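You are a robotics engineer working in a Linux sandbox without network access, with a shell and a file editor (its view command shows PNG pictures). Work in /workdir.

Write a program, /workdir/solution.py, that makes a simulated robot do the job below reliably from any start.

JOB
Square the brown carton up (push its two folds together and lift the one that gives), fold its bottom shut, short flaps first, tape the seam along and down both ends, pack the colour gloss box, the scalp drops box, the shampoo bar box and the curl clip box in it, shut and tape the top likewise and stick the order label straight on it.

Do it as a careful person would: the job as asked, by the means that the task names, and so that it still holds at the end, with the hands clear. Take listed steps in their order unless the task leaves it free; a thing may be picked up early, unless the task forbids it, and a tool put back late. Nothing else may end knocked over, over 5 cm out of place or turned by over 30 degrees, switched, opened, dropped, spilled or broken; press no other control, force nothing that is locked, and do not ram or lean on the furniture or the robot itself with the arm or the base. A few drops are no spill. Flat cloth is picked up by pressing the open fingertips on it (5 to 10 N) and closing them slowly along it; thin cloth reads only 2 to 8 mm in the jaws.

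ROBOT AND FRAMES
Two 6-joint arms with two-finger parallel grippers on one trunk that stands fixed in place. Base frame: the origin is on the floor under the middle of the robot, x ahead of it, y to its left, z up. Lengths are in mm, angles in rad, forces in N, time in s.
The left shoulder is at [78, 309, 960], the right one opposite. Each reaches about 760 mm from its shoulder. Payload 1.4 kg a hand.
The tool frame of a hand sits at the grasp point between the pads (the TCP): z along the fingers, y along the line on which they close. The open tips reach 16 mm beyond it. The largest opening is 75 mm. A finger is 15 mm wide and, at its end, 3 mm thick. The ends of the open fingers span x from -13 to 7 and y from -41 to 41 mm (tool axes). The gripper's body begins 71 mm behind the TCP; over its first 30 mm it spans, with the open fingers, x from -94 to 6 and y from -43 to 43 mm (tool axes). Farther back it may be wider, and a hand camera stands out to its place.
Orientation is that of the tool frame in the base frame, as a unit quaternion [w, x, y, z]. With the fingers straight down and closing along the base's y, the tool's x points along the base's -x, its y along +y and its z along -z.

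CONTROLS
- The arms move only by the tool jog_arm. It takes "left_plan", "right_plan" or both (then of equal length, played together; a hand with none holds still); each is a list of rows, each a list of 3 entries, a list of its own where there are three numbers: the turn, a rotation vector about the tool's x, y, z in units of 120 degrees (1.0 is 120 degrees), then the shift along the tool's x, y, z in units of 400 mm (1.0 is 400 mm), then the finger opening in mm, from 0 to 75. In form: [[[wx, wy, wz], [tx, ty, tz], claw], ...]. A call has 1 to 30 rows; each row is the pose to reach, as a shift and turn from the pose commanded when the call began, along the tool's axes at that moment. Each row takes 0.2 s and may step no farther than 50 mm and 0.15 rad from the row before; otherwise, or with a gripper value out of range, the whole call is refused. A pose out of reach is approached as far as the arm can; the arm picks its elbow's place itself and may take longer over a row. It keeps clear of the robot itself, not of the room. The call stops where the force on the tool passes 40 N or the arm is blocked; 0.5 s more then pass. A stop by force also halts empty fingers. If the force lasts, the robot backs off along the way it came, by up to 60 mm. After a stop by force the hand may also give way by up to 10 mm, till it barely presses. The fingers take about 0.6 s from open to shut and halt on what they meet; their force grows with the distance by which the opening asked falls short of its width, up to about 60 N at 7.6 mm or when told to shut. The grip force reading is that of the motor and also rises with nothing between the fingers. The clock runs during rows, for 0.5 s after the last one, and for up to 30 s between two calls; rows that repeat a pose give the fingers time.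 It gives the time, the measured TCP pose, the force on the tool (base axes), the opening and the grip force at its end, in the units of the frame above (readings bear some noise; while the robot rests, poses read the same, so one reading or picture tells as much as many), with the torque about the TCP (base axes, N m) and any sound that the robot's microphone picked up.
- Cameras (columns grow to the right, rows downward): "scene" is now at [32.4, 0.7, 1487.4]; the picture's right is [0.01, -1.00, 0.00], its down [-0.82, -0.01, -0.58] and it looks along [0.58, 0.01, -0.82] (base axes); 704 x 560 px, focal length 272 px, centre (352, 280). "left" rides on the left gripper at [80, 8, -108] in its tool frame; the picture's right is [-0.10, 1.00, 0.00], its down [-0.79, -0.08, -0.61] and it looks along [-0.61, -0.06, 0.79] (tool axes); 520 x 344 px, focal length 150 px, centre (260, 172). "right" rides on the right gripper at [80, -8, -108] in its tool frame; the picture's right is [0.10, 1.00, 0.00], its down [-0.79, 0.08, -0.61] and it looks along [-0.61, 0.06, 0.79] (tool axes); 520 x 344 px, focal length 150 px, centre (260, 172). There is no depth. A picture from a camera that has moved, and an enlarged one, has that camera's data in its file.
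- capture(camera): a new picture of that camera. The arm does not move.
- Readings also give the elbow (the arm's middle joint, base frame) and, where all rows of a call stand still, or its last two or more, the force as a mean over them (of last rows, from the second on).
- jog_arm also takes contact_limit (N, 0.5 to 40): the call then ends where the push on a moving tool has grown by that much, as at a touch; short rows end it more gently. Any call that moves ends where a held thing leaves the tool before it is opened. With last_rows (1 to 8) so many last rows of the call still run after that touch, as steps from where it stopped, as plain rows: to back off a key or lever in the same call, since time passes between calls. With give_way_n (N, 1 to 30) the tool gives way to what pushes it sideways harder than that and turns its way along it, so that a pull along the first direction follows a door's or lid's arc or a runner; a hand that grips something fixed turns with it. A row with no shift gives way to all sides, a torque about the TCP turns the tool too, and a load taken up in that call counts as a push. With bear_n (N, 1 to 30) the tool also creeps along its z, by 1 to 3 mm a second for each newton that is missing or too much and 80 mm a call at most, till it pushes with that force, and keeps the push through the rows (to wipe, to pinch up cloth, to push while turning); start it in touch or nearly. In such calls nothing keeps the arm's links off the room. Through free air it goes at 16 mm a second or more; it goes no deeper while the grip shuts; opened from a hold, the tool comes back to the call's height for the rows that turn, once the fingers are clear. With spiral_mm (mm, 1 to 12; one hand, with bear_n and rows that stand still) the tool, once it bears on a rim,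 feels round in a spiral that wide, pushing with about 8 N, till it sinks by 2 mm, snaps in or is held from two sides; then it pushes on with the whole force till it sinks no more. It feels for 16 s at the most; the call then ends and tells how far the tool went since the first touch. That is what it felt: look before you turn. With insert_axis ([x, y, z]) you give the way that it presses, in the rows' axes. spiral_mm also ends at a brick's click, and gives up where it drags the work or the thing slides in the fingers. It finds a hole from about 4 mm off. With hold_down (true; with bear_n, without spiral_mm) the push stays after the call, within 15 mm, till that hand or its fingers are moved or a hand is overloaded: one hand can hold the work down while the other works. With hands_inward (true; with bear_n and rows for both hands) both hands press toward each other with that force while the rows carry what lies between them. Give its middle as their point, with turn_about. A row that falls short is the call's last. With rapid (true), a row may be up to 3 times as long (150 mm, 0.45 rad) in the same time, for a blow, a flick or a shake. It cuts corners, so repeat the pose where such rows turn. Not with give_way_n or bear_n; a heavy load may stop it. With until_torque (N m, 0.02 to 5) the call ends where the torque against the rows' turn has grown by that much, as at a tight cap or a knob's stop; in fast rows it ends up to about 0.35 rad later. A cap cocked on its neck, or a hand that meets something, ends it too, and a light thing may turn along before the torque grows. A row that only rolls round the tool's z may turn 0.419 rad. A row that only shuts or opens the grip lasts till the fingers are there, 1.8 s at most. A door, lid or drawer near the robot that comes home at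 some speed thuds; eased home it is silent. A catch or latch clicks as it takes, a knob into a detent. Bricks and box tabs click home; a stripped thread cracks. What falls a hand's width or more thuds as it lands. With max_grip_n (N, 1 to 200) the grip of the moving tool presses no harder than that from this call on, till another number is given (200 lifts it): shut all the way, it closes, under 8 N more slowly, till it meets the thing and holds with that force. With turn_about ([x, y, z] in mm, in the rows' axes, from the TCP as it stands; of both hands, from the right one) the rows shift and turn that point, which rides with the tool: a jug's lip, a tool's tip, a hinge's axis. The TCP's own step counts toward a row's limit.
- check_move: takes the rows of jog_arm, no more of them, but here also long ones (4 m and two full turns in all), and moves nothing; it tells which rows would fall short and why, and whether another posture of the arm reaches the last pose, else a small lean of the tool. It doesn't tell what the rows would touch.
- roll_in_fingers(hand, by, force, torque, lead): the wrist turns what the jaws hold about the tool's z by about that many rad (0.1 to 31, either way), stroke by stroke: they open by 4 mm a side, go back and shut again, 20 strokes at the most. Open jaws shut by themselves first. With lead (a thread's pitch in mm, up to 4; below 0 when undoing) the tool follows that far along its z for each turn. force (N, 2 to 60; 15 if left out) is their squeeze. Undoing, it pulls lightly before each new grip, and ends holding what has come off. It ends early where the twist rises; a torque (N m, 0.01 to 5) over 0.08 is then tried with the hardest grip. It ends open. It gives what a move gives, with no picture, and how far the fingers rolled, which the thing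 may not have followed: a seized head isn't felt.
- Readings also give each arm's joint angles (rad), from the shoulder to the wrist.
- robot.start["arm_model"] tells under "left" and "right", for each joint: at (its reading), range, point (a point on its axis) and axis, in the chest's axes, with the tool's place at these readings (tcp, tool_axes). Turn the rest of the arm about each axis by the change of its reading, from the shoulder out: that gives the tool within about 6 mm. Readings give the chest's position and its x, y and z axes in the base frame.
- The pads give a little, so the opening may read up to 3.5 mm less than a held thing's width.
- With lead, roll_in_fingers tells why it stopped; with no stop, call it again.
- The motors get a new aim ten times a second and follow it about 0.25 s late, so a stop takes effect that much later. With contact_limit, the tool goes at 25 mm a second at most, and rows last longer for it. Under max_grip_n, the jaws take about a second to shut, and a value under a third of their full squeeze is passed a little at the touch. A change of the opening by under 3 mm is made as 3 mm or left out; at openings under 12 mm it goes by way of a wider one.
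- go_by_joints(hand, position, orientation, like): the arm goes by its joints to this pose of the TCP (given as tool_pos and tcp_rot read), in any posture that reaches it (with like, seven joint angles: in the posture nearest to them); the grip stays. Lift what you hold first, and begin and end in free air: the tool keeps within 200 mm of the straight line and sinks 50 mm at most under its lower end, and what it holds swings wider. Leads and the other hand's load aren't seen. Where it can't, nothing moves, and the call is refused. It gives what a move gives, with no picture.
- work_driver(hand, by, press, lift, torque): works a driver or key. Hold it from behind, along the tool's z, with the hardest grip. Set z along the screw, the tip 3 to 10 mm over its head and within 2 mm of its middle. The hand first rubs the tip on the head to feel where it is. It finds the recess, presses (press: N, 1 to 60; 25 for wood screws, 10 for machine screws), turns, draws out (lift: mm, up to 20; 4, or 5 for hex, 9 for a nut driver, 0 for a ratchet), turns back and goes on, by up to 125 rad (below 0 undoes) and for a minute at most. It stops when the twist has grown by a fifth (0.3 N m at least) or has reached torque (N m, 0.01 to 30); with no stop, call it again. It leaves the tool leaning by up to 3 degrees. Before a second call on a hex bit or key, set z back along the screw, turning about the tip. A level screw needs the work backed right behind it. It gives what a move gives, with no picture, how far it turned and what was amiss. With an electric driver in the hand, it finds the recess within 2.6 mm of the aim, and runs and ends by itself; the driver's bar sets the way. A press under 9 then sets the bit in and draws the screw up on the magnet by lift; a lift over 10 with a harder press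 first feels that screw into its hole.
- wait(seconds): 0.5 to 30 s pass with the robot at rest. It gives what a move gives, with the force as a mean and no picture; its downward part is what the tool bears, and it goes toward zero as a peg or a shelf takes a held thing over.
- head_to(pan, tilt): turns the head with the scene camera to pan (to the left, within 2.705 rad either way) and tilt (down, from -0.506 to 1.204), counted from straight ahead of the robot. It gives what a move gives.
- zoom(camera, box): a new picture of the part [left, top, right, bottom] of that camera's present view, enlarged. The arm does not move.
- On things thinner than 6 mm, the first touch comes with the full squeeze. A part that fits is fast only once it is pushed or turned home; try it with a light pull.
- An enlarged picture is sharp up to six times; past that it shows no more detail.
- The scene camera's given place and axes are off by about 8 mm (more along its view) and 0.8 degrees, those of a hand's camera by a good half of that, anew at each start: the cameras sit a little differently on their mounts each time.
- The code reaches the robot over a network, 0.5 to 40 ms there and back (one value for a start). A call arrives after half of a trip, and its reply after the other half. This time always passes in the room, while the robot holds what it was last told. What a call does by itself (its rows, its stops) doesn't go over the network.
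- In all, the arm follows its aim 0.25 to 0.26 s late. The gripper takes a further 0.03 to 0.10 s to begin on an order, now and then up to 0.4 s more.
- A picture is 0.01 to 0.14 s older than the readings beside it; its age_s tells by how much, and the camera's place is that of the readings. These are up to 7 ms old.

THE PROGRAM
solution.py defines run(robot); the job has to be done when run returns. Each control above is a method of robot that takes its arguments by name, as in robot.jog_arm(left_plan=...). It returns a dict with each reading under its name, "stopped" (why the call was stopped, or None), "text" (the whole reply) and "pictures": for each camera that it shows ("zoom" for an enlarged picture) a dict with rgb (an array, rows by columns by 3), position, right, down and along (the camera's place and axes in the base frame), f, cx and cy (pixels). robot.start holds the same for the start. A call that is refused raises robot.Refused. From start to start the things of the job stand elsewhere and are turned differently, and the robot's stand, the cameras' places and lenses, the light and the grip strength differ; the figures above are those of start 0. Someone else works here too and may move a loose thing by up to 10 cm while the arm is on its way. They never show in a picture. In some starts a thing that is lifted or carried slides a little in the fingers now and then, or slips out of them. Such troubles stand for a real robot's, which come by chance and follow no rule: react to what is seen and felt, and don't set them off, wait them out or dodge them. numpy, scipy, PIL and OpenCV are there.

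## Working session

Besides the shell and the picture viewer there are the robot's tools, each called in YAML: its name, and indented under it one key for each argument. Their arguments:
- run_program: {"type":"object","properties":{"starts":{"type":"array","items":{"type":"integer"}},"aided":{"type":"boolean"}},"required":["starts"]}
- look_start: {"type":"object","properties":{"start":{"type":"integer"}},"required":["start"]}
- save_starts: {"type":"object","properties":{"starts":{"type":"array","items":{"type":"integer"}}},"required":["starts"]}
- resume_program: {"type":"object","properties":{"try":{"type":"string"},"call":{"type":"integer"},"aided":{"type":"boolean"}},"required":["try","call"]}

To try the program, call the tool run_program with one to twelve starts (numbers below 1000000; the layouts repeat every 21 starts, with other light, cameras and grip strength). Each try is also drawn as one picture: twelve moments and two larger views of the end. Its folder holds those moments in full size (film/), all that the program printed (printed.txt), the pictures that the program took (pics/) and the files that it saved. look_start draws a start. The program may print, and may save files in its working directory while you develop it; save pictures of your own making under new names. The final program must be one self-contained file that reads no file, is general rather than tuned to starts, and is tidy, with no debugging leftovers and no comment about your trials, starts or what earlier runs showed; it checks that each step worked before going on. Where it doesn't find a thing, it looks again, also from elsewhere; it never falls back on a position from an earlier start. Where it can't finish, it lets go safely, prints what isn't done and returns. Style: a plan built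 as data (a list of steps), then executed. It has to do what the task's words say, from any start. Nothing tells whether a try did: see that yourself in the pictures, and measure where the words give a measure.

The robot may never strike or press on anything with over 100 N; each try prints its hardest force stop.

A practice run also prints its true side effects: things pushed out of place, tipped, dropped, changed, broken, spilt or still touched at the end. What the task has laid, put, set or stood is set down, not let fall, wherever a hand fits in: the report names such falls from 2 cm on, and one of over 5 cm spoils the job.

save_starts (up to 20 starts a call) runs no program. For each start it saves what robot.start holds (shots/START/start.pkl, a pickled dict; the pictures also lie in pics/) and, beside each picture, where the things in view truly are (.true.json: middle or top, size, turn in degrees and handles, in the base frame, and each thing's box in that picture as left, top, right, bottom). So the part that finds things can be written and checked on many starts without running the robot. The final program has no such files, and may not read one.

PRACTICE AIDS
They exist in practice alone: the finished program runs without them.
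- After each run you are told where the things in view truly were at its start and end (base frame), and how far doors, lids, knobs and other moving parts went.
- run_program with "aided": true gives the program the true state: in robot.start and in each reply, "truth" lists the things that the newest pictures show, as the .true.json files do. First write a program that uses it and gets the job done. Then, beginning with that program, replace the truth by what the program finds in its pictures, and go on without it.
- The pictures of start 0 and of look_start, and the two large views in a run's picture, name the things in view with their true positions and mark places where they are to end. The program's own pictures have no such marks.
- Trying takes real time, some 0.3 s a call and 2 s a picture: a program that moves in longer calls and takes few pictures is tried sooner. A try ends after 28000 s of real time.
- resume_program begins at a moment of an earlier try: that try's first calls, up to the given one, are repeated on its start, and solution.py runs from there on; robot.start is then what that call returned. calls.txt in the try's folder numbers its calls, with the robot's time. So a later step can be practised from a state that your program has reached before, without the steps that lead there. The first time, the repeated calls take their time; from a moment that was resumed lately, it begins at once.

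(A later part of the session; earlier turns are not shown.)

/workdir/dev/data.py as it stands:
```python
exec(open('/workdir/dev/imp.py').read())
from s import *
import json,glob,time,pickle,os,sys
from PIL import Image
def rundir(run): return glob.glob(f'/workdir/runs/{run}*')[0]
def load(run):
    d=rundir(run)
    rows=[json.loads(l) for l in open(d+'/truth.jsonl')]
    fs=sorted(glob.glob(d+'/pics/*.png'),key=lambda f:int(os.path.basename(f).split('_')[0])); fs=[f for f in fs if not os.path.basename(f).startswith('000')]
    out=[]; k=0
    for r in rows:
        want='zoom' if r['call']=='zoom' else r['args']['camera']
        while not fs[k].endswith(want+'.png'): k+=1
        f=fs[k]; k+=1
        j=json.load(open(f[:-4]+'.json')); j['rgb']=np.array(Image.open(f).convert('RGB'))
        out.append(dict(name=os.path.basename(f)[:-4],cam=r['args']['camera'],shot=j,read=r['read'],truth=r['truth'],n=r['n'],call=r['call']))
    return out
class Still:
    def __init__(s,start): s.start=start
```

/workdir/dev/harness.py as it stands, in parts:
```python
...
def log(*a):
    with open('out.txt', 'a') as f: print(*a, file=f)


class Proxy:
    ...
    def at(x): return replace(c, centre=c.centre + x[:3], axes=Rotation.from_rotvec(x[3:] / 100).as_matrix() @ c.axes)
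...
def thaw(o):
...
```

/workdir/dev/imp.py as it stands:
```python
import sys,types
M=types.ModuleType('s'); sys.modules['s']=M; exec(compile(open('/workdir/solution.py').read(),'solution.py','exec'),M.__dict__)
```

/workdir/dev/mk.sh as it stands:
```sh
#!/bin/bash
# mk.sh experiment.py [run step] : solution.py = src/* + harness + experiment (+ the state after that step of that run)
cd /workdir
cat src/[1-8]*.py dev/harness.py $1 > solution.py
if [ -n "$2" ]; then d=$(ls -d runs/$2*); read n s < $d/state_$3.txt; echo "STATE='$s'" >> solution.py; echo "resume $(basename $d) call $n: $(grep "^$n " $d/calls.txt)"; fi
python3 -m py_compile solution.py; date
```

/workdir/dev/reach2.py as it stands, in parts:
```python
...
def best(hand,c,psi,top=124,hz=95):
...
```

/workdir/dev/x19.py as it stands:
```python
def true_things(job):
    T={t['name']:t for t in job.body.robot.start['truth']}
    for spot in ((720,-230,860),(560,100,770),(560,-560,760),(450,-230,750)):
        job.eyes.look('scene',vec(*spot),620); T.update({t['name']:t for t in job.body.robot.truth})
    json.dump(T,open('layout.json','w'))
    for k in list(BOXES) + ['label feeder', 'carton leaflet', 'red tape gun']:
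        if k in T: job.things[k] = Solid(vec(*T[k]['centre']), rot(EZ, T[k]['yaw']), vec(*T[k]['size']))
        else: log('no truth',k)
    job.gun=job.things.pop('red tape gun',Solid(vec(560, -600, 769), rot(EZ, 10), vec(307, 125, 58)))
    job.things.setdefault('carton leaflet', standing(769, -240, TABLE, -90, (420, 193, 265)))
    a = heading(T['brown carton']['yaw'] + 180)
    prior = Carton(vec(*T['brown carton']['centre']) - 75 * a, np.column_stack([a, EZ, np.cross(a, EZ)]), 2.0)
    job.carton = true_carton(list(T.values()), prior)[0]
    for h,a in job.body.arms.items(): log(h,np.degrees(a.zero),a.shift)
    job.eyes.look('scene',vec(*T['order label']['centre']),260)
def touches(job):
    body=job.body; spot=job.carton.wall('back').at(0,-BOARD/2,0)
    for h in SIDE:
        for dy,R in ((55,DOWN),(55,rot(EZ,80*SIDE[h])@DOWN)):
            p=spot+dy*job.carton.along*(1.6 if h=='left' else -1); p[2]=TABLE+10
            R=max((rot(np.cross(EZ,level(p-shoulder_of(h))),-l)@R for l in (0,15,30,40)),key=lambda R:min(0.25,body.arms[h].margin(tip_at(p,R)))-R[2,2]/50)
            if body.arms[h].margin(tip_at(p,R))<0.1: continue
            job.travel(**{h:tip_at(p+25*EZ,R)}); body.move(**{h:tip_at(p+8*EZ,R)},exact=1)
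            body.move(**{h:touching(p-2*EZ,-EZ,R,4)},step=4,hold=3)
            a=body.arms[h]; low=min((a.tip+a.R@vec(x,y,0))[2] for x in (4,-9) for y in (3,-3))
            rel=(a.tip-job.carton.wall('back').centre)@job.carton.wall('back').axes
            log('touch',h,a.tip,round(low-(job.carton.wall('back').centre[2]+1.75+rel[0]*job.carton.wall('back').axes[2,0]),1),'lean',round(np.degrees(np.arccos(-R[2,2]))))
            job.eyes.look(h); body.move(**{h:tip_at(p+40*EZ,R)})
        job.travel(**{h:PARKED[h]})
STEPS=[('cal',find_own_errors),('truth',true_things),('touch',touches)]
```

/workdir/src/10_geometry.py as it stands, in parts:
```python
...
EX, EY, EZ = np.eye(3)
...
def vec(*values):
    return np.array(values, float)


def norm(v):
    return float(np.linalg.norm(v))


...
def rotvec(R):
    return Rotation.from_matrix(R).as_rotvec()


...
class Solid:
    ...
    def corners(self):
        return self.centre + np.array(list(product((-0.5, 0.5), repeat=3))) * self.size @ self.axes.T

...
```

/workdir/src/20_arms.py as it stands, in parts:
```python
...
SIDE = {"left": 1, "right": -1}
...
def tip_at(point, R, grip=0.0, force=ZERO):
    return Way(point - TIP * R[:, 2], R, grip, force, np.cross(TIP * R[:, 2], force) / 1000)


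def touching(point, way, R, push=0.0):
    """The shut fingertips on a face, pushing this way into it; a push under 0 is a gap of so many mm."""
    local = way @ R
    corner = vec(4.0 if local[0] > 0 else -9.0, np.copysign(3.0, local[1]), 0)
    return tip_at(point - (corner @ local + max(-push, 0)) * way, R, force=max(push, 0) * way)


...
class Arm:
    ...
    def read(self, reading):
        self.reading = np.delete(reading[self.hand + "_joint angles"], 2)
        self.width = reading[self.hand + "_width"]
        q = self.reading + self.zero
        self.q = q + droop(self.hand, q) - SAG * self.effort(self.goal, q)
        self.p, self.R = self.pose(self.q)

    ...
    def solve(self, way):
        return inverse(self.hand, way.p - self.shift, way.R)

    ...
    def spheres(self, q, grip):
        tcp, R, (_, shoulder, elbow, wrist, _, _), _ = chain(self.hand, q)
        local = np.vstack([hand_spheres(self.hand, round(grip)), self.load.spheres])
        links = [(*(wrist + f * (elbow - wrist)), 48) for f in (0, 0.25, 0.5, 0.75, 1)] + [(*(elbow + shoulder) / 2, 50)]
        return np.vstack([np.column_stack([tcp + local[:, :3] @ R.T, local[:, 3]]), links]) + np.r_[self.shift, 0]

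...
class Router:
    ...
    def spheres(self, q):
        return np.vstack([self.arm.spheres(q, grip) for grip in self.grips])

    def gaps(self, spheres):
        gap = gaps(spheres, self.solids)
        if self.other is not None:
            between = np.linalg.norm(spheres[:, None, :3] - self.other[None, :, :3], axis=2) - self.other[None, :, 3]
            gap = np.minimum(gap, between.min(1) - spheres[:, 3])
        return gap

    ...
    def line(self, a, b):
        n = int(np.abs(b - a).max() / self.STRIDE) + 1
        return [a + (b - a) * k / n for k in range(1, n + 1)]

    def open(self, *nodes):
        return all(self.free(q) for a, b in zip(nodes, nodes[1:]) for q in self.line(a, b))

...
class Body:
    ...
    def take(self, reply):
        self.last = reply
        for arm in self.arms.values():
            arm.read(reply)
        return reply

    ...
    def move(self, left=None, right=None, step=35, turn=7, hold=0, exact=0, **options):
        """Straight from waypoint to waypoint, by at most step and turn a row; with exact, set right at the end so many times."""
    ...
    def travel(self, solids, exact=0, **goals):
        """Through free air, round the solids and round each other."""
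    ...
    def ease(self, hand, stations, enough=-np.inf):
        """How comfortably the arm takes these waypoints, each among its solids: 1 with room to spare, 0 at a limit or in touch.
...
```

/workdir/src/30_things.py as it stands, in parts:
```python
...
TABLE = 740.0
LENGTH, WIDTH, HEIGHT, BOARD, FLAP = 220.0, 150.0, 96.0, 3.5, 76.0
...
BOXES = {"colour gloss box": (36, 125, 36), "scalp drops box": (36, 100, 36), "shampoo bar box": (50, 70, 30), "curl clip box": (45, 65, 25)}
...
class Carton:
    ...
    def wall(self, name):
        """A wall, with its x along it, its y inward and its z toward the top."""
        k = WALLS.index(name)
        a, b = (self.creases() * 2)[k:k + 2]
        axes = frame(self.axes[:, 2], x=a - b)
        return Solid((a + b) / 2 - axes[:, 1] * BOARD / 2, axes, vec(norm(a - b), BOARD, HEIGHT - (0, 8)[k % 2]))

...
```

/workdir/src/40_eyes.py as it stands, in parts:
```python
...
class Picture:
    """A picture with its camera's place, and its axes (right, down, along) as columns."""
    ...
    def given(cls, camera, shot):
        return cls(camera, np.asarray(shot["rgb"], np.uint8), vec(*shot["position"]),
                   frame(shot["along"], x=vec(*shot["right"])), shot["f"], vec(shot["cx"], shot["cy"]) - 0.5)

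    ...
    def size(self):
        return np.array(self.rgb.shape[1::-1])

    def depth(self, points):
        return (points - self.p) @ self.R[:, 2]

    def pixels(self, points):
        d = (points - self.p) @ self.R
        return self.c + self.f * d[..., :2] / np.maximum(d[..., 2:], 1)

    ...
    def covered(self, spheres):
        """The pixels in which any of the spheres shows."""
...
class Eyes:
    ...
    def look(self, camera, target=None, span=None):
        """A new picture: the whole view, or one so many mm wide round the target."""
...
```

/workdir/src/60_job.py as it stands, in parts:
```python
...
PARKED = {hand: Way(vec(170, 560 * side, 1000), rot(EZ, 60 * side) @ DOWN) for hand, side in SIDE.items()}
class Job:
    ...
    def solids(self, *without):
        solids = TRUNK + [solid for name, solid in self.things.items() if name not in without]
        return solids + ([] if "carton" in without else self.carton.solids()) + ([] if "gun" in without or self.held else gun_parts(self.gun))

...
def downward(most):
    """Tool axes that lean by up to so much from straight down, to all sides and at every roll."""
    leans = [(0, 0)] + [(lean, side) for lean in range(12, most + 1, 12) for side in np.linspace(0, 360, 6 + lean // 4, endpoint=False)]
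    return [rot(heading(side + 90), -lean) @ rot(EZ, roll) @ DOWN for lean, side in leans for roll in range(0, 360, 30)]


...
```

```bash
cd /workdir; cat >> dev/data.py <<'E'
def start_of(run):
    d=rundir(run); P={}
    for c in ('scene','left','right'):
        j=json.load(open(f'{d}/pics/000_{c}.json')); j['rgb']=np.array(Image.open(f'{d}/pics/000_{c}.png').convert('RGB')); P[c]=j
    return P
def restore(run,step='cal'):
    import base64
    n,s=open(rundir(run)+f'/state_{step}.txt').read().split()
    return thaw(pickle.loads(base64.b64decode(s))[2])
def placed(job,d):
    job.body.take(d['read']); return job.eyes.placed(Picture.given(d['cam'],d['shot']))
def draw(im,pic,solids,col=(255,0,0),k=1):
    for s in solids:
        c=s.corners()
        if pic.depth(c).min()<20: continue
        u=(pic.pixels(c)+.5)*k-.5
        for bit in (1,2,4):
            for i in range(8):
                if not i&bit: cv2.line(im,tuple((u[i]*16).astype(int).tolist()),tuple((u[i|bit]*16).astype(int).tolist()),col,1,cv2.LINE_AA,4)
    return im
def sheet(ims,cols,name='a',w=None):
    w=w or 1500//cols; ims=[cv2.resize(i,(w,int(w*i.shape[0]/i.shape[1])),interpolation=cv2.INTER_AREA) for i in ims]; h=max(i.shape[0] for i in ims)
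    W=np.zeros((h*((len(ims)+cols-1)//cols),w*cols,3),np.uint8)
    for k,i in enumerate(ims): W[k//cols*h:k//cols*h+i.shape[0],k%cols*w:(k%cols+1)*w]=i
    Image.fromarray(W).save(f'/workdir/v/{name}.png')
E
cat > /tmp/o.py <<'E'
exec(open('/workdir/dev/data.py').read())
run='060_start0'; D=load(run); job=restore(run,'truth'); ims=[]
S=[s for k,s in job.things.items() if k in BOXES]+job.carton.solids()
print(len(D),[(d['cam'],d['n']) for d in D]); print(job.eyes.mounts['scene'][0],np.degrees(rotvec(job.eyes.mounts['scene'][1])))
for i in (2,27,6,16,-2,-1):
    p=placed(job,D[i]); k=750/p.size[0]; ims.append(draw(cv2.resize(p.rgb,None,fx=k,fy=k,interpolation=cv2.INTER_CUBIC),p,S,k=k))
sheet(ims,2)
E
python3 /tmp/o.py
```

```text
31 [('scene', 5), ('scene', 6), ('scene', 7), ('scene', 8), ('left', 12), ('left', 16), ('left', 20), ('left', 24), ('left', 28), ('left', 33), ('left', 37), ('left', 42), ('left', 46), ('left', 50), ('right', 57), ('right', 61), ('right', 66), ('right', 70), ('right', 75), ('right', 79), ('right', 83), ('right', 87), ('right', 91), ('right', 95), ('scene', 98), ('scene', 99), ('scene', 100), ('scene', 101), ('scene', 102), ('right', 111), ('right', 119)]
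[-4.3  1.   2. ] [-0.8 -1.3 -0. ]
```

View /workdir/v/a.png

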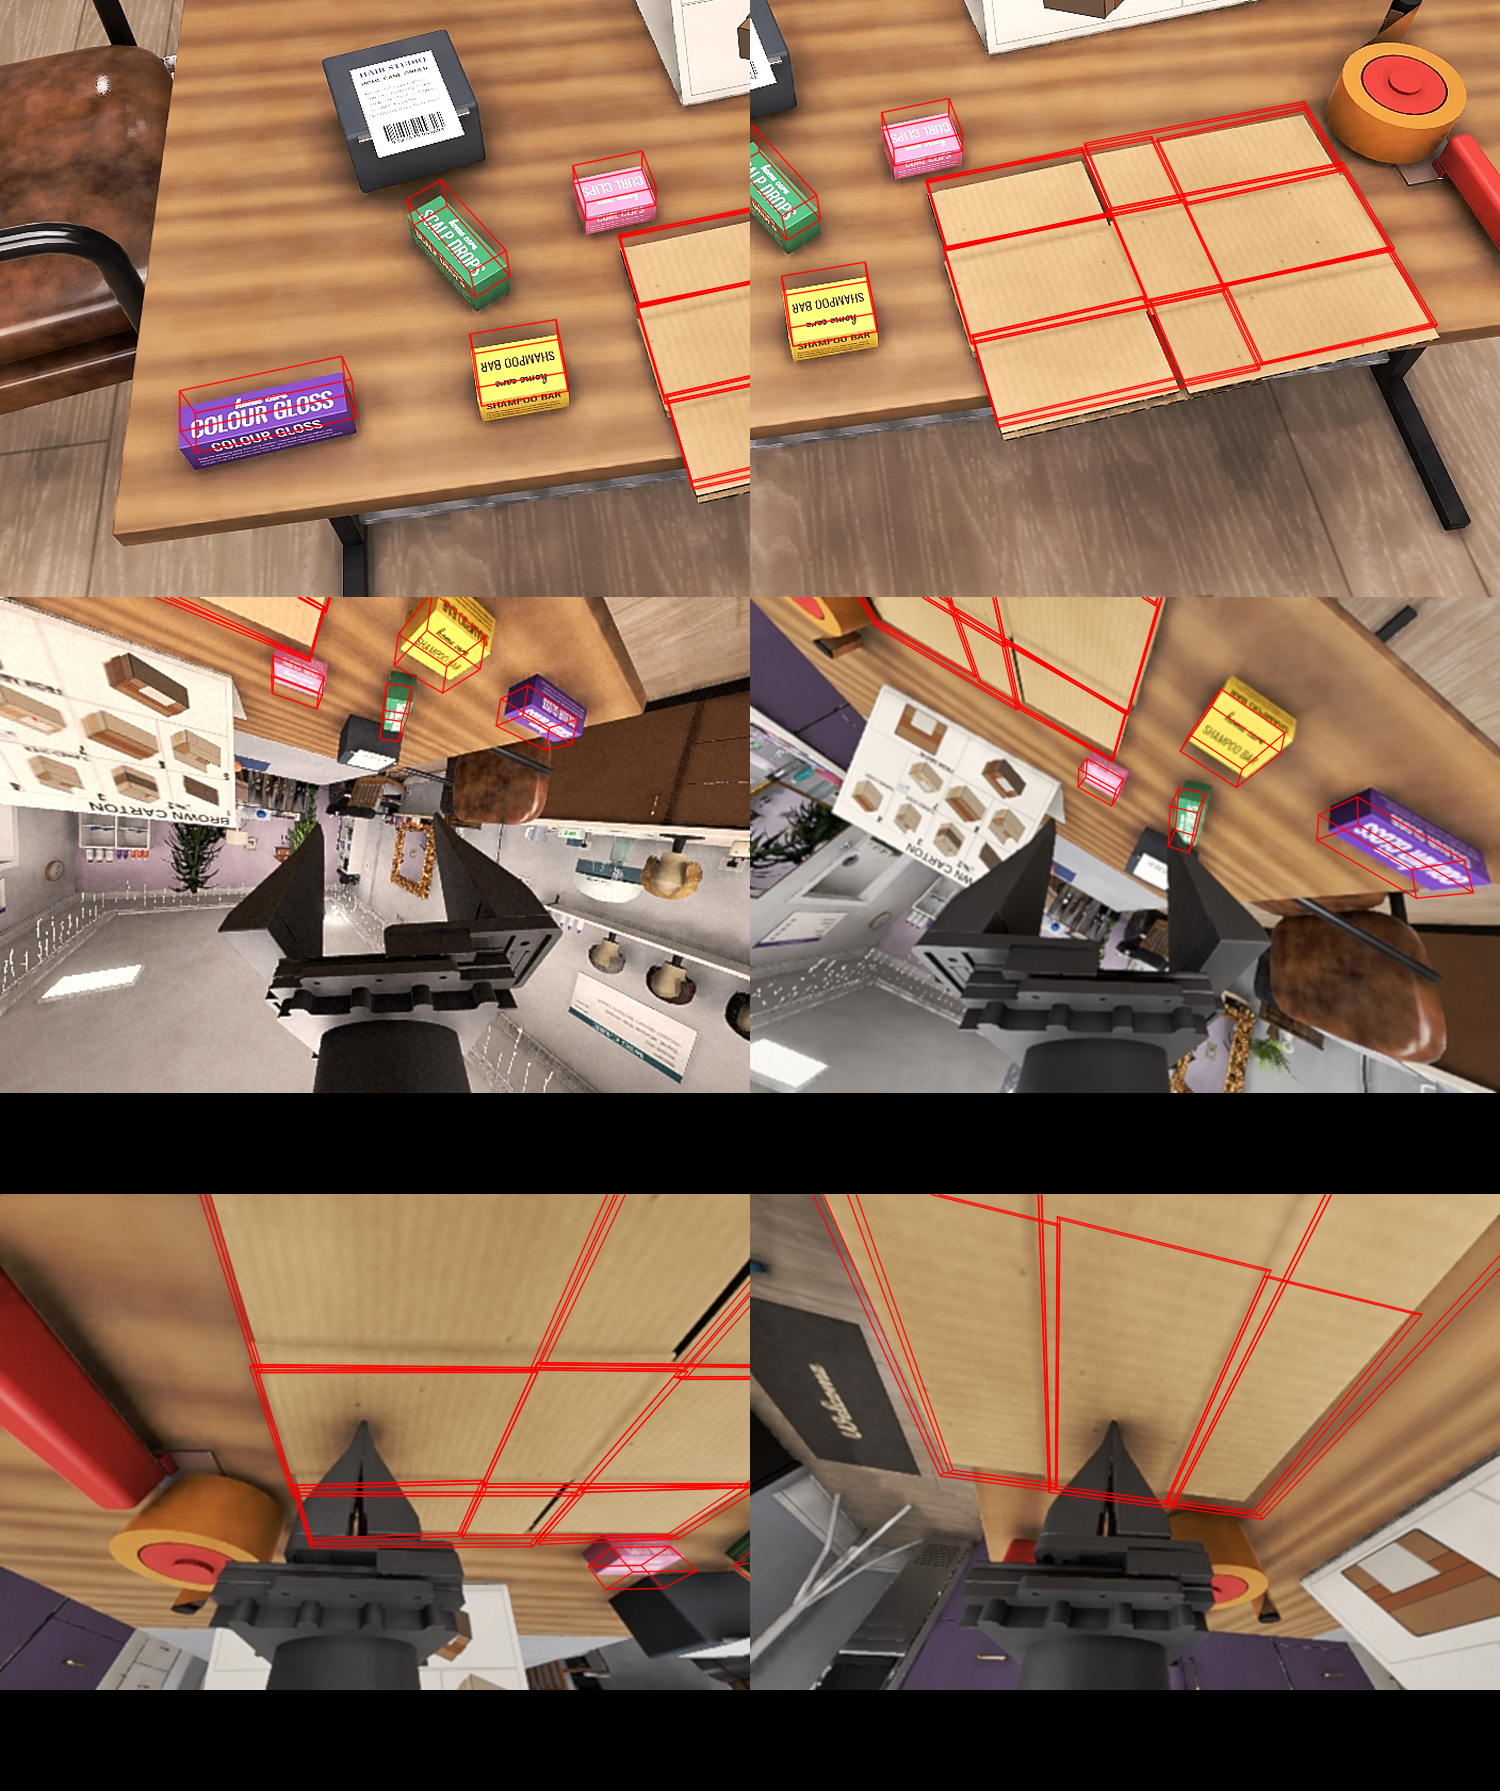

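```bash
cd /workdir
cat > /tmp/sw.py <<'E'
exec(open('/workdir/dev/data.py').read())
def plan_view(picture, hidden, grid, z):
    pts=np.concatenate([grid,np.broadcast_to(z,grid.shape[:2])[...,None]],-1)
    uv=picture.pixels(pts).astype(np.float32)
    g=np.log(picture.rgb.astype(np.float32).sum(2)+30); g[hidden]=np.nan
    v=cv2.remap(g,uv,None,cv2.INTER_LINEAR,borderValue=np.nan)
    v[(picture.depth(pts)<20)|(np.linalg.norm(pts-picture.p,axis=-1)>(1500 if picture.camera=='scene' else 520))]=np.nan
    return v
for run in ('060_start0','060_start2','060_start20'):
    D=load(run); job=restore(run,'cal'); P=[]
    for d in D[1:24]:
        p=placed(job,d); P.append((p,p.covered(job.body.spheres())))
    grid=np.stack(np.meshgrid(np.arange(260,780,2.),np.arange(-620,380,2.),indexing='ij'),-1)
    zs=np.arange(715,766,2.); t=time.time(); score=[]
    for z in zs:
        V=np.array([plan_view(p,h,grid,z) for p,h in P])
        V=np.array([cv2.blur(v,(3,3))-cv2.GaussianBlur(v,(17,17),5) if 0 else cv2.GaussianBlur(v,(3,3),1)-cv2.GaussianBlur(v,(17,17),5) for v in V])
        B=V.reshape(len(P),13,20,25,20).transpose(0,1,3,2,4).reshape(len(P),13,25,400)
        B=B-B.mean(-1,keepdims=True); B=B/np.linalg.norm(B,axis=-1,keepdims=True); ok=np.isfinite(B[...,0]); B=np.nan_to_num(B); n=ok.sum(0)
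        score.append(np.where(n>=3,((B.sum(0)**2).sum(-1)-n)/np.maximum(n*(n-1),1),0))
    score=np.array(score); k=score.argmax(0); best=score.max(0)
    print(run,time.time()-t)
    for i in range(12,-1,-1): print(' '.join('%3d'%(zs[k[i,j]]-740) if best[i,j]>.5 and best[i,j]-score[:,i,j].min()>.25 and 0<k[i,j]<len(zs)-1 else '  .' for j in range(24,-1,-1)))
E
python3 /tmp/sw.py 2>&1 | grep -v Warn
```

```text
Traceback (most recent call last):
  File "/tmp/sw.py", line 12, in <module>
    p=placed(job,d); P.append((p,p.covered(job.body.spheres())))
                                           ~~~~~~~~~~~~~~~~^^
  File "solution.py", line 439, in spheres
    return np.vstack([arm.spheres(arm.q, arm.width) for arm in self.arms.values()])
                      ~~~~~~~~~~~^^^^^^^^^^^^^^^^^^
  File "solution.py", line 310, in spheres
    local = np.vstack([hand_spheres(self.hand, round(grip)), self.load.spheres])
                                               ~~~~~^^^^^^
TypeError: type list doesn't define __round__ method
```

```bash
cd /workdir; sed -i "s/    job.body.take(d\['read'\]); return/    job.body.take(scalars(d['read'])); return/" dev/data.py; echo "def scalars(r): return {k:(v[0] if len(v)==1 else v) for k,v in r.items()}" >> dev/data.py; python3 /tmp/sw.py 2>&1 | grep -v Warn
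```

```text
060_start0 10.582837343215942
  .   .   .   .   .   .   .   .   . -19 -19 -19 -17 -19 -15   .   9  -1 -23   .  -7   .   .   .   .
  .   .   .   .   .   .   .   .   .   . -17 -11  -9 -17 -17 -15 -17 -17 -17 -17  13  13   .   .   .
  .   .   .   .   . -23   .   .   . -17   .   9   7 -13 -13 -17 -15 -17 -19 -21   .   .   .   .   .
  .   .   .  -7 -19 -19   .  21   .  -9   .   9  11 -15 -11  -3  -9  -3  -7   .  -3 -19   .   .   .
  .   .   . -13 -11 -15 -15   .  21   . -19   .  -5  -7  -5  -1  -7  -3   3   5  -3   .   .   .   .
  .   . -13 -15 -11 -11  -5  -9 -13   . -11  -7   .  -3  -1  -1  -5  -5  -3  -1   9   .   .   .   .
  . -19  -5  -1   5   1 -13  -9   .   .   .  -7  -3 -11  -5   1  -1  -1  -1   1   1   .   .   .   .
  .   .   .   .   .   .  -7   .  19  17   .  -5  -5   .   .   1 -13  -1   1   1   1   .   .   .   .
  .   .  13   .   .   . -13  -7  19  17   .  -3  -3  -7  -3   1  -1  -1   .   .   .   .   .   .   .
  .   .   .   . -17   .   . -11   . -11   .   .  -1   .   .   3   5   .   .   .   .   .   .   .   .
  .   .   .   .  -9   .   .   .   .   .   .   .  -1  -1  -1   5   .   .   .   .   .   .   .   .   .
  .   .   .   .   .   .   .   .   .   .   .   .   .   .   .   .   .   .   .   .   .   .   .   .   .
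  .   .   .   .   .   .   .   .   .   .   .   .   .   .   .   .   .   .   .   .   .   .   .   .   .
060_start2 10.421315431594849
  .   .   .   .   .   .   .   .   .   .   .  21   3 -17 -23   .  17  13   .   .   .   .   .  11   .
  .   .   .   .   .   .   .   .  -9   . -17   .  15   .  -7   3   .  21   .   .   .  13   .   .   .
  .   .   .   .   .   .   .   .   .  -7 -11  -9  -7 -11 -15 -11  -7  -3  -7  15   . -19 -11   .   .
  .   .   .   .   .   .   .   .   .   .  -7  -5 -13 -21 -17 -11  -9 -21  -5 -13   .   .   .   .   .
  .   .   .   .  -1   .   .   .   .   .   .  -1  -3  -9  -9  -9 -11 -13 -13   .   .   7   .   .   .
  .   .  21  19  -7  -5  -5  -1  -1   3   3   5   3   5   3  -3  -9  -9 -11 -13   .   .   .   .   .
  1   .  21  -5  -1   3   .   .  -1   3   5   .   9   9   5   5   5   3  -5  19   .   .   .   .   .
  .   .  13   1   .   .   .   .   .   3   7   7   9  11   7  11   5   5   5   .   .   .   .   .   .
  .  15  15  11   .   .   .   .   .   3   .   .   9   9   7   .   5   9  13   .   .   .   .   .   .
  .  11   .   .   5   1  15   5   3   7   9   9  11   .   .   9   7   7   .   .   .   .   .   .   .
  .   .   .  -3   5   .   .   .   1   9   .   9  11   9   9  11  11   .   .   .   .   .   .   .   .
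  .   .   .   .  -1   .   .   .   .   .   .  11  13   .   .   .   .   7   .   .   .   .   .   .   .
  .   .   .   .  -3   .   .   .   .   .  -1  11   9   .   .   .   .   .   .   .   .   .   .   .   .
060_start20 10.348222732543945
  .   .   .   .   .   .   .   .   .   . -21 -21 -23 -19   .   .  -7   . -15 -17  -1  21   .   .   .
  .   .   .   .   .   .   .   .   . -11 -15 -11  -9  -9 -19 -13 -15 -15 -19  -9  -1   .   .   .   .
  .   .   .   .   .   .   .   .   . -13  -9  -9  -9  -9  -9 -11 -13 -11 -11 -11   .   .   .   .   .
  .   .   .   . -17   .  17  -3 -11  -9  -9  -5  -3   1   1   1  -5 -21  -7 -15   .   .   .   .   .
  .   .   .   .  -5  13  13  13  -1  -3  -1   1   3   3  -5  -3  -1   1  -3 -13 -21   . -13   .   .
  .   .  -5  -9  -9  13  17  15  -5  -3   .   .   3   3  -1   1   1   1  -3 -17 -15   .   .   .   .
  .   .  -3  -7  -5   .   .  -9  -3  -3  -1   1   3   3   3   3   1   1   1 -11  -3   .   .   .   .
  .   .  -7  -9  -1   .   .  -3  -5  -3   .   .   3   3   .   .   .   1   5 -17   .   .   .   .   .
  .   .  21  -5  -3   .   .   .  -5  -1   1   3   5   5   1   1   1   3   .   .   .   .   .   .   .
  .   .  21  -9  -7   3  11   .   .  -1   .   .   5   5   .   5   5   .   .   .   .   .   .   .   .
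  .   .   .   .   .  -7   .   .   .   1   3   5   5   5   5   3   .   .   .   .   .   .   .   .   .
  .   .   .   .   .   .   .   .   .   .   .   .   .   .   .   .   .   .   .   .   .   .   .   .   .
  .   .   .   .   .   .   .   .   .   .   .   .   .   .   .   .   .   .   .   .   .   .   .   .   .
```

```bash
cd /workdir; python3 - <<'E'
s=open('dev/x19.py').read()
i=s.index('def touches'); s=s[:i]+'''def touches(job):
    body=job.body; wall=job.carton.wall('back')
    free=[p for p in (vec(x,y,TABLE) for x in range(440,560,10) for y in range(0,280,10)) if gaps(np.r_[p+10*EZ,0][None],job.solids()).min()>32]
    spots={'left':sorted(free,key=lambda p:norm(p[:2]-vec(440,200)))[0],'right':wall.at(0,-BOARD/2,0)}
    for h in SIDE:
        p=spots[h]; arm=body.arms[h]
        for lean in (0,35):
            opts=[R for R in downward(36) if abs(np.degrees(np.arccos(-R[2,2]))-lean)<13]
            R=max(opts,key=lambda R:min(1,body.ease(h,[(tip_at(p+3*EZ,R),job.solids('carton'))]))-norm(arm.solve(tip_at(p,R))-arm.q)/30)
            if body.ease(h,[(tip_at(p+3*EZ,R),job.solids('carton'))])<0.4: continue
            job.travel(**{h:tip_at(p+50*EZ,R)}); body.move(**{h:tip_at(p+22*EZ,R)})
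            body.move(**{h:touching(p-10*EZ,-EZ,R,3)},step=4,hold=3)
            log('touch',h,body.robot.n,round(min((arm.tip+arm.R@vec(x,y,0))[2] for x in (4,-9) for y in (3,-3))-p[2],1),lean,p[2].round(1))
            job.eyes.look(h); body.move(**{h:tip_at(p+50*EZ,R)})
        job.travel(**{h:PARKED[h]})
STEPS=[('cal',find_own_errors),('truth',true_things),('touch',touches)]
'''
s=s.replace("(560,-560,760),(450,-230,750)","(580,-600,760),(450,-230,750)")
open('dev/x19.py','w').write(s)
E
dev/mk.sh dev/x19.py; python3 dev/fake.py 12 | cut -c1-200
```

```text
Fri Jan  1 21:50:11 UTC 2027
met None
== cal done #97 t=144.0 cpu=1.3
no truth carton leaflet
no truth red tape gun
left [0. 0. 0. 0. 0. 0.] [0. 0. 0.]
right [0. 0. 0. 0. 0. 0.] [0. 0. 0.]
== truth done #102 t=144.0 cpu=0.0
touch left 106 -10.0 0 740.0
touch left 113 -10.0 35 740.0
touch right 122 -10.0 0 752.8
touch right 129 -10.0 35 752.8
== touch done #134 t=189.2 cpu=1.5
solution.py:1603: RuntimeWarning: invalid value encountered in arccos
  opts=[R for R in downward(36) if abs(np.degrees(np.arccos(-R[2,2]))-lean)<13]
```

run_program:
  starts: [1,3,4,5,6,7,8,9,10,11,12,13]
  aided: true

```text
start 1: the program ran to its end; ended at 224 s after 134 calls; force stops 0; side effects: none; picture: runs/061_start1/film.png
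truly, at the start (base frame, mm): brown carton middle [368.0, -78.0, 742.0], turned -67.0 degrees; colour gloss box middle [536.0, 215.0, 758.0], turned 168.0 degrees; brown carton inside top [329.0, -95.0, 818.0], turned -67.0 degrees; scalp drops box middle [351.0, 220.0, 758.0], turned -94.0 degrees; shampoo bar box middle [425.0, 141.0, 755.0], turned 177.0 degrees; curl clip box middle [337.0, 329.0, 752.0], turned 73.0 degrees; order label middle [635.0, 172.0, 815.0], turned -84.0 degrees; brown carton left bottom flap middle [278.0, -79.0, 748.0], turned to 0.0 degrees (shut 90.0, open 0.0); brown carton left wall middle [354.0, -46.0, 748.0], turned to 2.0 degrees (shut 90.0, open 0.0); brown carton front bottom flap middle [289.0, -113.0, 742.0], turned to 0.0 degrees (shut 90.0, open 0.0); brown carton left top flap middle [429.0, -13.0, 748.0], turned to 0.0 degrees (shut 90.0, open 0.0); brown carton front top flap middle [447.0, -44.0, 742.0], turned to 0.0 degrees (shut 90.0, open 0.0); brown carton back bottom flap middle [348.0, -250.0, 751.0], turned to 0.0 degrees (shut 90.0, open 0.0); brown carton back wall middle [428.0, -216.0, 751.0], turned to 178.0 degrees (shut 90.0, open 0.0); brown carton back top flap middle [507.0, -181.0, 751.0], turned to 0.0 degrees (shut 90.0, open 0.0); label feeder middle [660.0, 175.0, 777.0], turned -84.0 degrees
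truly, at the end (base frame, mm): brown carton middle [368.0, -78.0, 742.0], turned -67.0 degrees; colour gloss box middle [536.0, 215.0, 758.0], turned 168.0 degrees; brown carton inside top [329.0, -95.0, 819.0], turned -67.0 degrees; scalp drops box middle [351.0, 220.0, 758.0], turned -94.0 degrees; shampoo bar box middle [425.0, 141.0, 755.0], turned 177.0 degrees; curl clip box middle [337.0, 329.0, 752.0], turned 73.0 degrees; order label middle [635.0, 172.0, 815.0], turned -84.0 degrees; brown carton right bottom flap middle [366.0, -281.0, 744.0], turned to 0.0 degrees (shut 90.0, open 0.0); brown carton back bottom flap middle [348.0, -250.0, 751.0], turned to 0.0 degrees (shut 90.0, open 0.0)
truly, parts that move: brown carton left bottom flap turns from 90 (shut) to 0 (open) degrees: 0 at the start, 0 to 0 on the way, 0 at the end; brown carton left wall turns from 90 (shut) to 0 (open) degrees: 2 at the start, 2 to 2 on the way, 2 at the end; brown carton front bottom flap turns from 90 (shut) to 0 (open) degrees: 0 at the start, 0 to 0 on the way, -0 at the end; brown carton left top flap turns from 90 (shut) to 0 (open) degrees: 0 at the start, 0 to 0 on the way, 0 at the end; brown carton front top flap turns from 90 (shut) to 0 (open) degrees: 0 at the start, 0 to 0 on the way, -0 at the end; brown carton back bottom flap turns from 90 (shut) to 0 (open) degrees: 0 at the start, 0 to 0 on the way, 0 at the end; brown carton back wall turns from 90 (shut) to 0 (open) degrees: 178 at the start, 178 to 178 on the way, 178 at the end; brown carton back top flap turns from 90 (shut) to 0 (open) degrees: 0 at the start, 0 to 0 on the way, 0 at the end
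solution.py:1603: RuntimeWarning: invalid value encountered in arccos
  opts=[R for R in downward(36) if abs(np.degrees(np.arccos(-R[2,2]))-lean)<13]

start 3: the program ran to its end; ended at 219 s after 134 calls; force stops 0; side effects: none; picture: runs/061_start3/film.png
truly, at the start (base frame, mm): brown carton middle [495.0, -185.0, 742.0], turned -103.0 degrees; colour gloss box middle [488.0, 277.0, 758.0], turned 65.0 degrees; brown carton inside top [454.0, -175.0, 818.0], turned -103.0 degrees; scalp drops box middle [476.0, 134.0, 758.0], turned -114.0 degrees; shampoo bar box middle [467.0, 16.0, 755.0], turned -26.0 degrees; curl clip box middle [562.0, 51.0, 752.0], turned 84.0 degrees; order label middle [680.0, 132.0, 815.0], turned -98.0 degrees; brown carton front bottom flap middle [411.0, -165.0, 742.0], turned to 0.0 degrees (shut 90.0, open 0.0); brown carton back bottom flap middle [377.0, -311.0, 751.0], turned to 0.0 degrees (shut 90.0, open 0.0); brown carton left bottom flap middle [422.0, -132.0, 748.0], turned to 0.0 degrees (shut 90.0, open 0.0); brown carton back wall middle [461.0, -331.0, 751.0], turned to 178.0 degrees (shut 90.0, open 0.0); brown carton left wall middle [503.0, -151.0, 748.0], turned to 2.0 degrees (shut 90.0, open 0.0); brown carton front top flap middle [579.0, -205.0, 742.0], turned to 0.0 degrees (shut 90.0, open 0.0); brown carton left top flap middle [583.0, -169.0, 748.0], turned to 0.0 degrees (shut 90.0, open 0.0); brown carton back top flap middle [545.0, -351.0, 751.0], turned to 0.0 degrees (shut 90.0, open 0.0)
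truly, at the end (base frame, mm): colour gloss box middle [488.0, 277.0, 758.0], turned 65.0 degrees; brown carton inside top [454.0, -175.0, 819.0], turned -103.0 degrees; scalp drops box middle [476.0, 134.0, 758.0], turned -114.0 degrees; shampoo bar box middle [467.0, 16.0, 755.0], turned -26.0 degrees; curl clip box middle [562.0, 51.0, 752.0], turned 84.0 degrees; order label middle [680.0, 132.0, 815.0], turned -98.0 degrees; brown carton back bottom flap middle [377.0, -311.0, 751.0], turned to 0.0 degrees (shut 90.0, open 0.0); brown carton back wall middle [461.0, -331.0, 751.0], turned to 178.0 degrees (shut 90.0, open 0.0)
truly, parts that move: brown carton front bottom flap turns from 90 (shut) to 0 (open) degrees: 0 at the start, 0 to 0 on the way, -0 at the end; brown carton back bottom flap turns from 90 (shut) to 0 (open) degrees: 0 at the start, 0 to 0 on the way, 0 at the end; brown carton left bottom flap turns from 90 (shut) to 0 (open) degrees: 0 at the start, 0 to 0 on the way, 0 at the end; brown carton back wall turns from 90 (shut) to 0 (open) degrees: 178 at the start, 178 to 178 on the way, 178 at the end; brown carton left wall turns from 90 (shut) to 0 (open) degrees: 2 at the start, 2 to 2 on the way, 2 at the end; brown carton front top flap turns from 90 (shut) to 0 (open) degrees: 0 at the start, 0 to 0 on the way, -0 at the end; brown carton left top flap turns from 90 (shut) to 0 (open) degrees: 0 at the start, 0 to 0 on the way, 0 at the end; brown carton back top flap turns from 90 (shut) to 0 (open) degrees: 0 at the start, 0 to 0 on the way, 0 at the end
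solution.py:1603: RuntimeWarning: invalid value encountered in arccos
  opts=[R for R in downward(36) if abs(np.degrees(np.arccos(-R[2,2]))-lean)<13]

start 4: the program ran to its end; ended at 224 s after 134 calls; force stops 0; side effects: none; picture: runs/061_start4/film.png
truly, at the start (base frame, mm): brown carton middle [405.0, -169.0, 742.0], turned -85.0 degrees; colour gloss box middle [386.0, 136.0, 758.0], turned -1.0 degrees; brown carton inside top [363.0, -173.0, 818.0], turned -85.0 degrees; scalp drops box middle [468.0, 182.0, 758.0], turned -17.0 degrees; shampoo bar box middle [321.0, 13.0, 755.0], turned 166.0 degrees; curl clip box middle [482.0, 10.0, 752.0], turned -38.0 degrees; order label middle [587.0, 136.0, 815.0], turned -80.0 degrees; brown carton left bottom flap middle [319.0, -141.0, 748.0], turned to 0.0 degrees (shut 90.0, open 0.0); brown carton front bottom flap middle [319.0, -177.0, 742.0], turned to 0.0 degrees (shut 90.0, open 0.0); brown carton left wall middle [402.0, -134.0, 748.0], turned to 2.0 degrees (shut 90.0, open 0.0); brown carton left top flap middle [484.0, -127.0, 748.0], turned to 0.0 degrees (shut 90.0, open 0.0); brown carton back bottom flap middle [332.0, -326.0, 751.0], turned to 0.0 degrees (shut 90.0, open 0.0); brown carton front top flap middle [491.0, -161.0, 742.0], turned to 0.0 degrees (shut 90.0, open 0.0); brown carton back wall middle [418.0, -318.0, 751.0], turned to 178.0 degrees (shut 90.0, open 0.0); brown carton back top flap middle [504.0, -311.0, 751.0], turned to 0.0 degrees (shut 90.0, open 0.0); label feeder middle [613.0, 141.0, 777.0], turned -80.0 degrees
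truly, at the end (base frame, mm): brown carton middle [405.0, -169.0, 742.0], turned -85.0 degrees; colour gloss box middle [386.0, 136.0, 758.0], turned -1.0 degrees; brown carton inside top [363.0, -173.0, 819.0], turned -85.0 degrees; scalp drops box middle [468.0, 182.0, 758.0], turned -17.0 degrees; shampoo bar box middle [321.0, 13.0, 755.0], turned 166.0 degrees; curl clip box middle [482.0, 10.0, 752.0], turned -38.0 degrees; order label middle [587.0, 136.0, 815.0], turned -80.0 degrees; brown carton back bottom flap middle [332.0, -326.0, 751.0], turned to 0.0 degrees (shut 90.0, open 0.0); red tape gun middle [498.0, -575.0, 769.0], turned 6.0 degrees; brown carton back wall middle [418.0, -318.0, 751.0], turned to 178.0 degrees (shut 90.0, open 0.0)
truly, parts that move: brown carton left bottom flap turns from 90 (shut) to 0 (open) degrees: 0 at the start, 0 to 0 on the way, 0 at the end; brown carton front bottom flap turns from 90 (shut) to 0 (open) degrees: 0 at the start, 0 to 0 on the way, -0 at the end; brown carton left wall turns from 90 (shut) to 0 (open) degrees: 2 at the start, 2 to 2 on the way, 2 at the end; brown carton left top flap turns from 90 (shut) to 0 (open) degrees: 0 at the start, 0 to 0 on the way, 0 at the end; brown carton back bottom flap turns from 90 (shut) to 0 (open) degrees: 0 at the start, 0 to 0 on the way, 0 at the end; brown carton front top flap turns from 90 (shut) to 0 (open) degrees: 0 at the start, 0 to 0 on the way, -0 at the end; brown carton back wall turns from 90 (shut) to 0 (open) degrees: 178 at the start, 178 to 178 on the way, 178 at the end; brown carton back top flap turns from 90 (shut) to 0 (open) degrees: 0 at the start, 0 to 0 on the way, 0 at the end
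solution.py:1603: RuntimeWarning: invalid value encountered in arccos
  opts=[R for R in downward(36) if abs(np.degrees(np.arccos(-R[2,2]))-lean)<13]

start 5: the program ran to its end; ended at 225 s after 134 calls; force stops 0; side effects: none; picture: runs/061_start5/film.png
truly, at the start (base frame, mm): colour gloss box middle [418.0, 140.0, 758.0], turned 25.0 degrees; brown carton inside top [498.0, -195.0, 818.0], turned -90.0 degrees; scalp drops box middle [589.0, 105.0, 758.0], turned -161.0 degrees; shampoo bar box middle [448.0, 21.0, 755.0], turned 2.0 degrees; curl clip box middle [545.0, -49.0, 752.0], turned -74.0 degrees; order label middle [690.0, 30.0, 815.0], turned -90.0 degrees; brown carton left bottom flap middle [458.0, -160.0, 748.0], turned to 0.0 degrees (shut 90.0, open 0.0); brown carton front bottom flap middle [454.0, -195.0, 742.0], turned to 0.0 degrees (shut 90.0, open 0.0); brown carton back bottom flap middle [454.0, -345.0, 751.0], turned to 0.0 degrees (shut 90.0, open 0.0); brown carton left wall middle [540.0, -160.0, 748.0], turned to 2.0 degrees (shut 90.0, open 0.0); brown carton back wall middle [540.0, -345.0, 751.0], turned to 178.0 degrees (shut 90.0, open 0.0); brown carton left top flap middle [622.0, -160.0, 748.0], turned to 0.0 degrees (shut 90.0, open 0.0)
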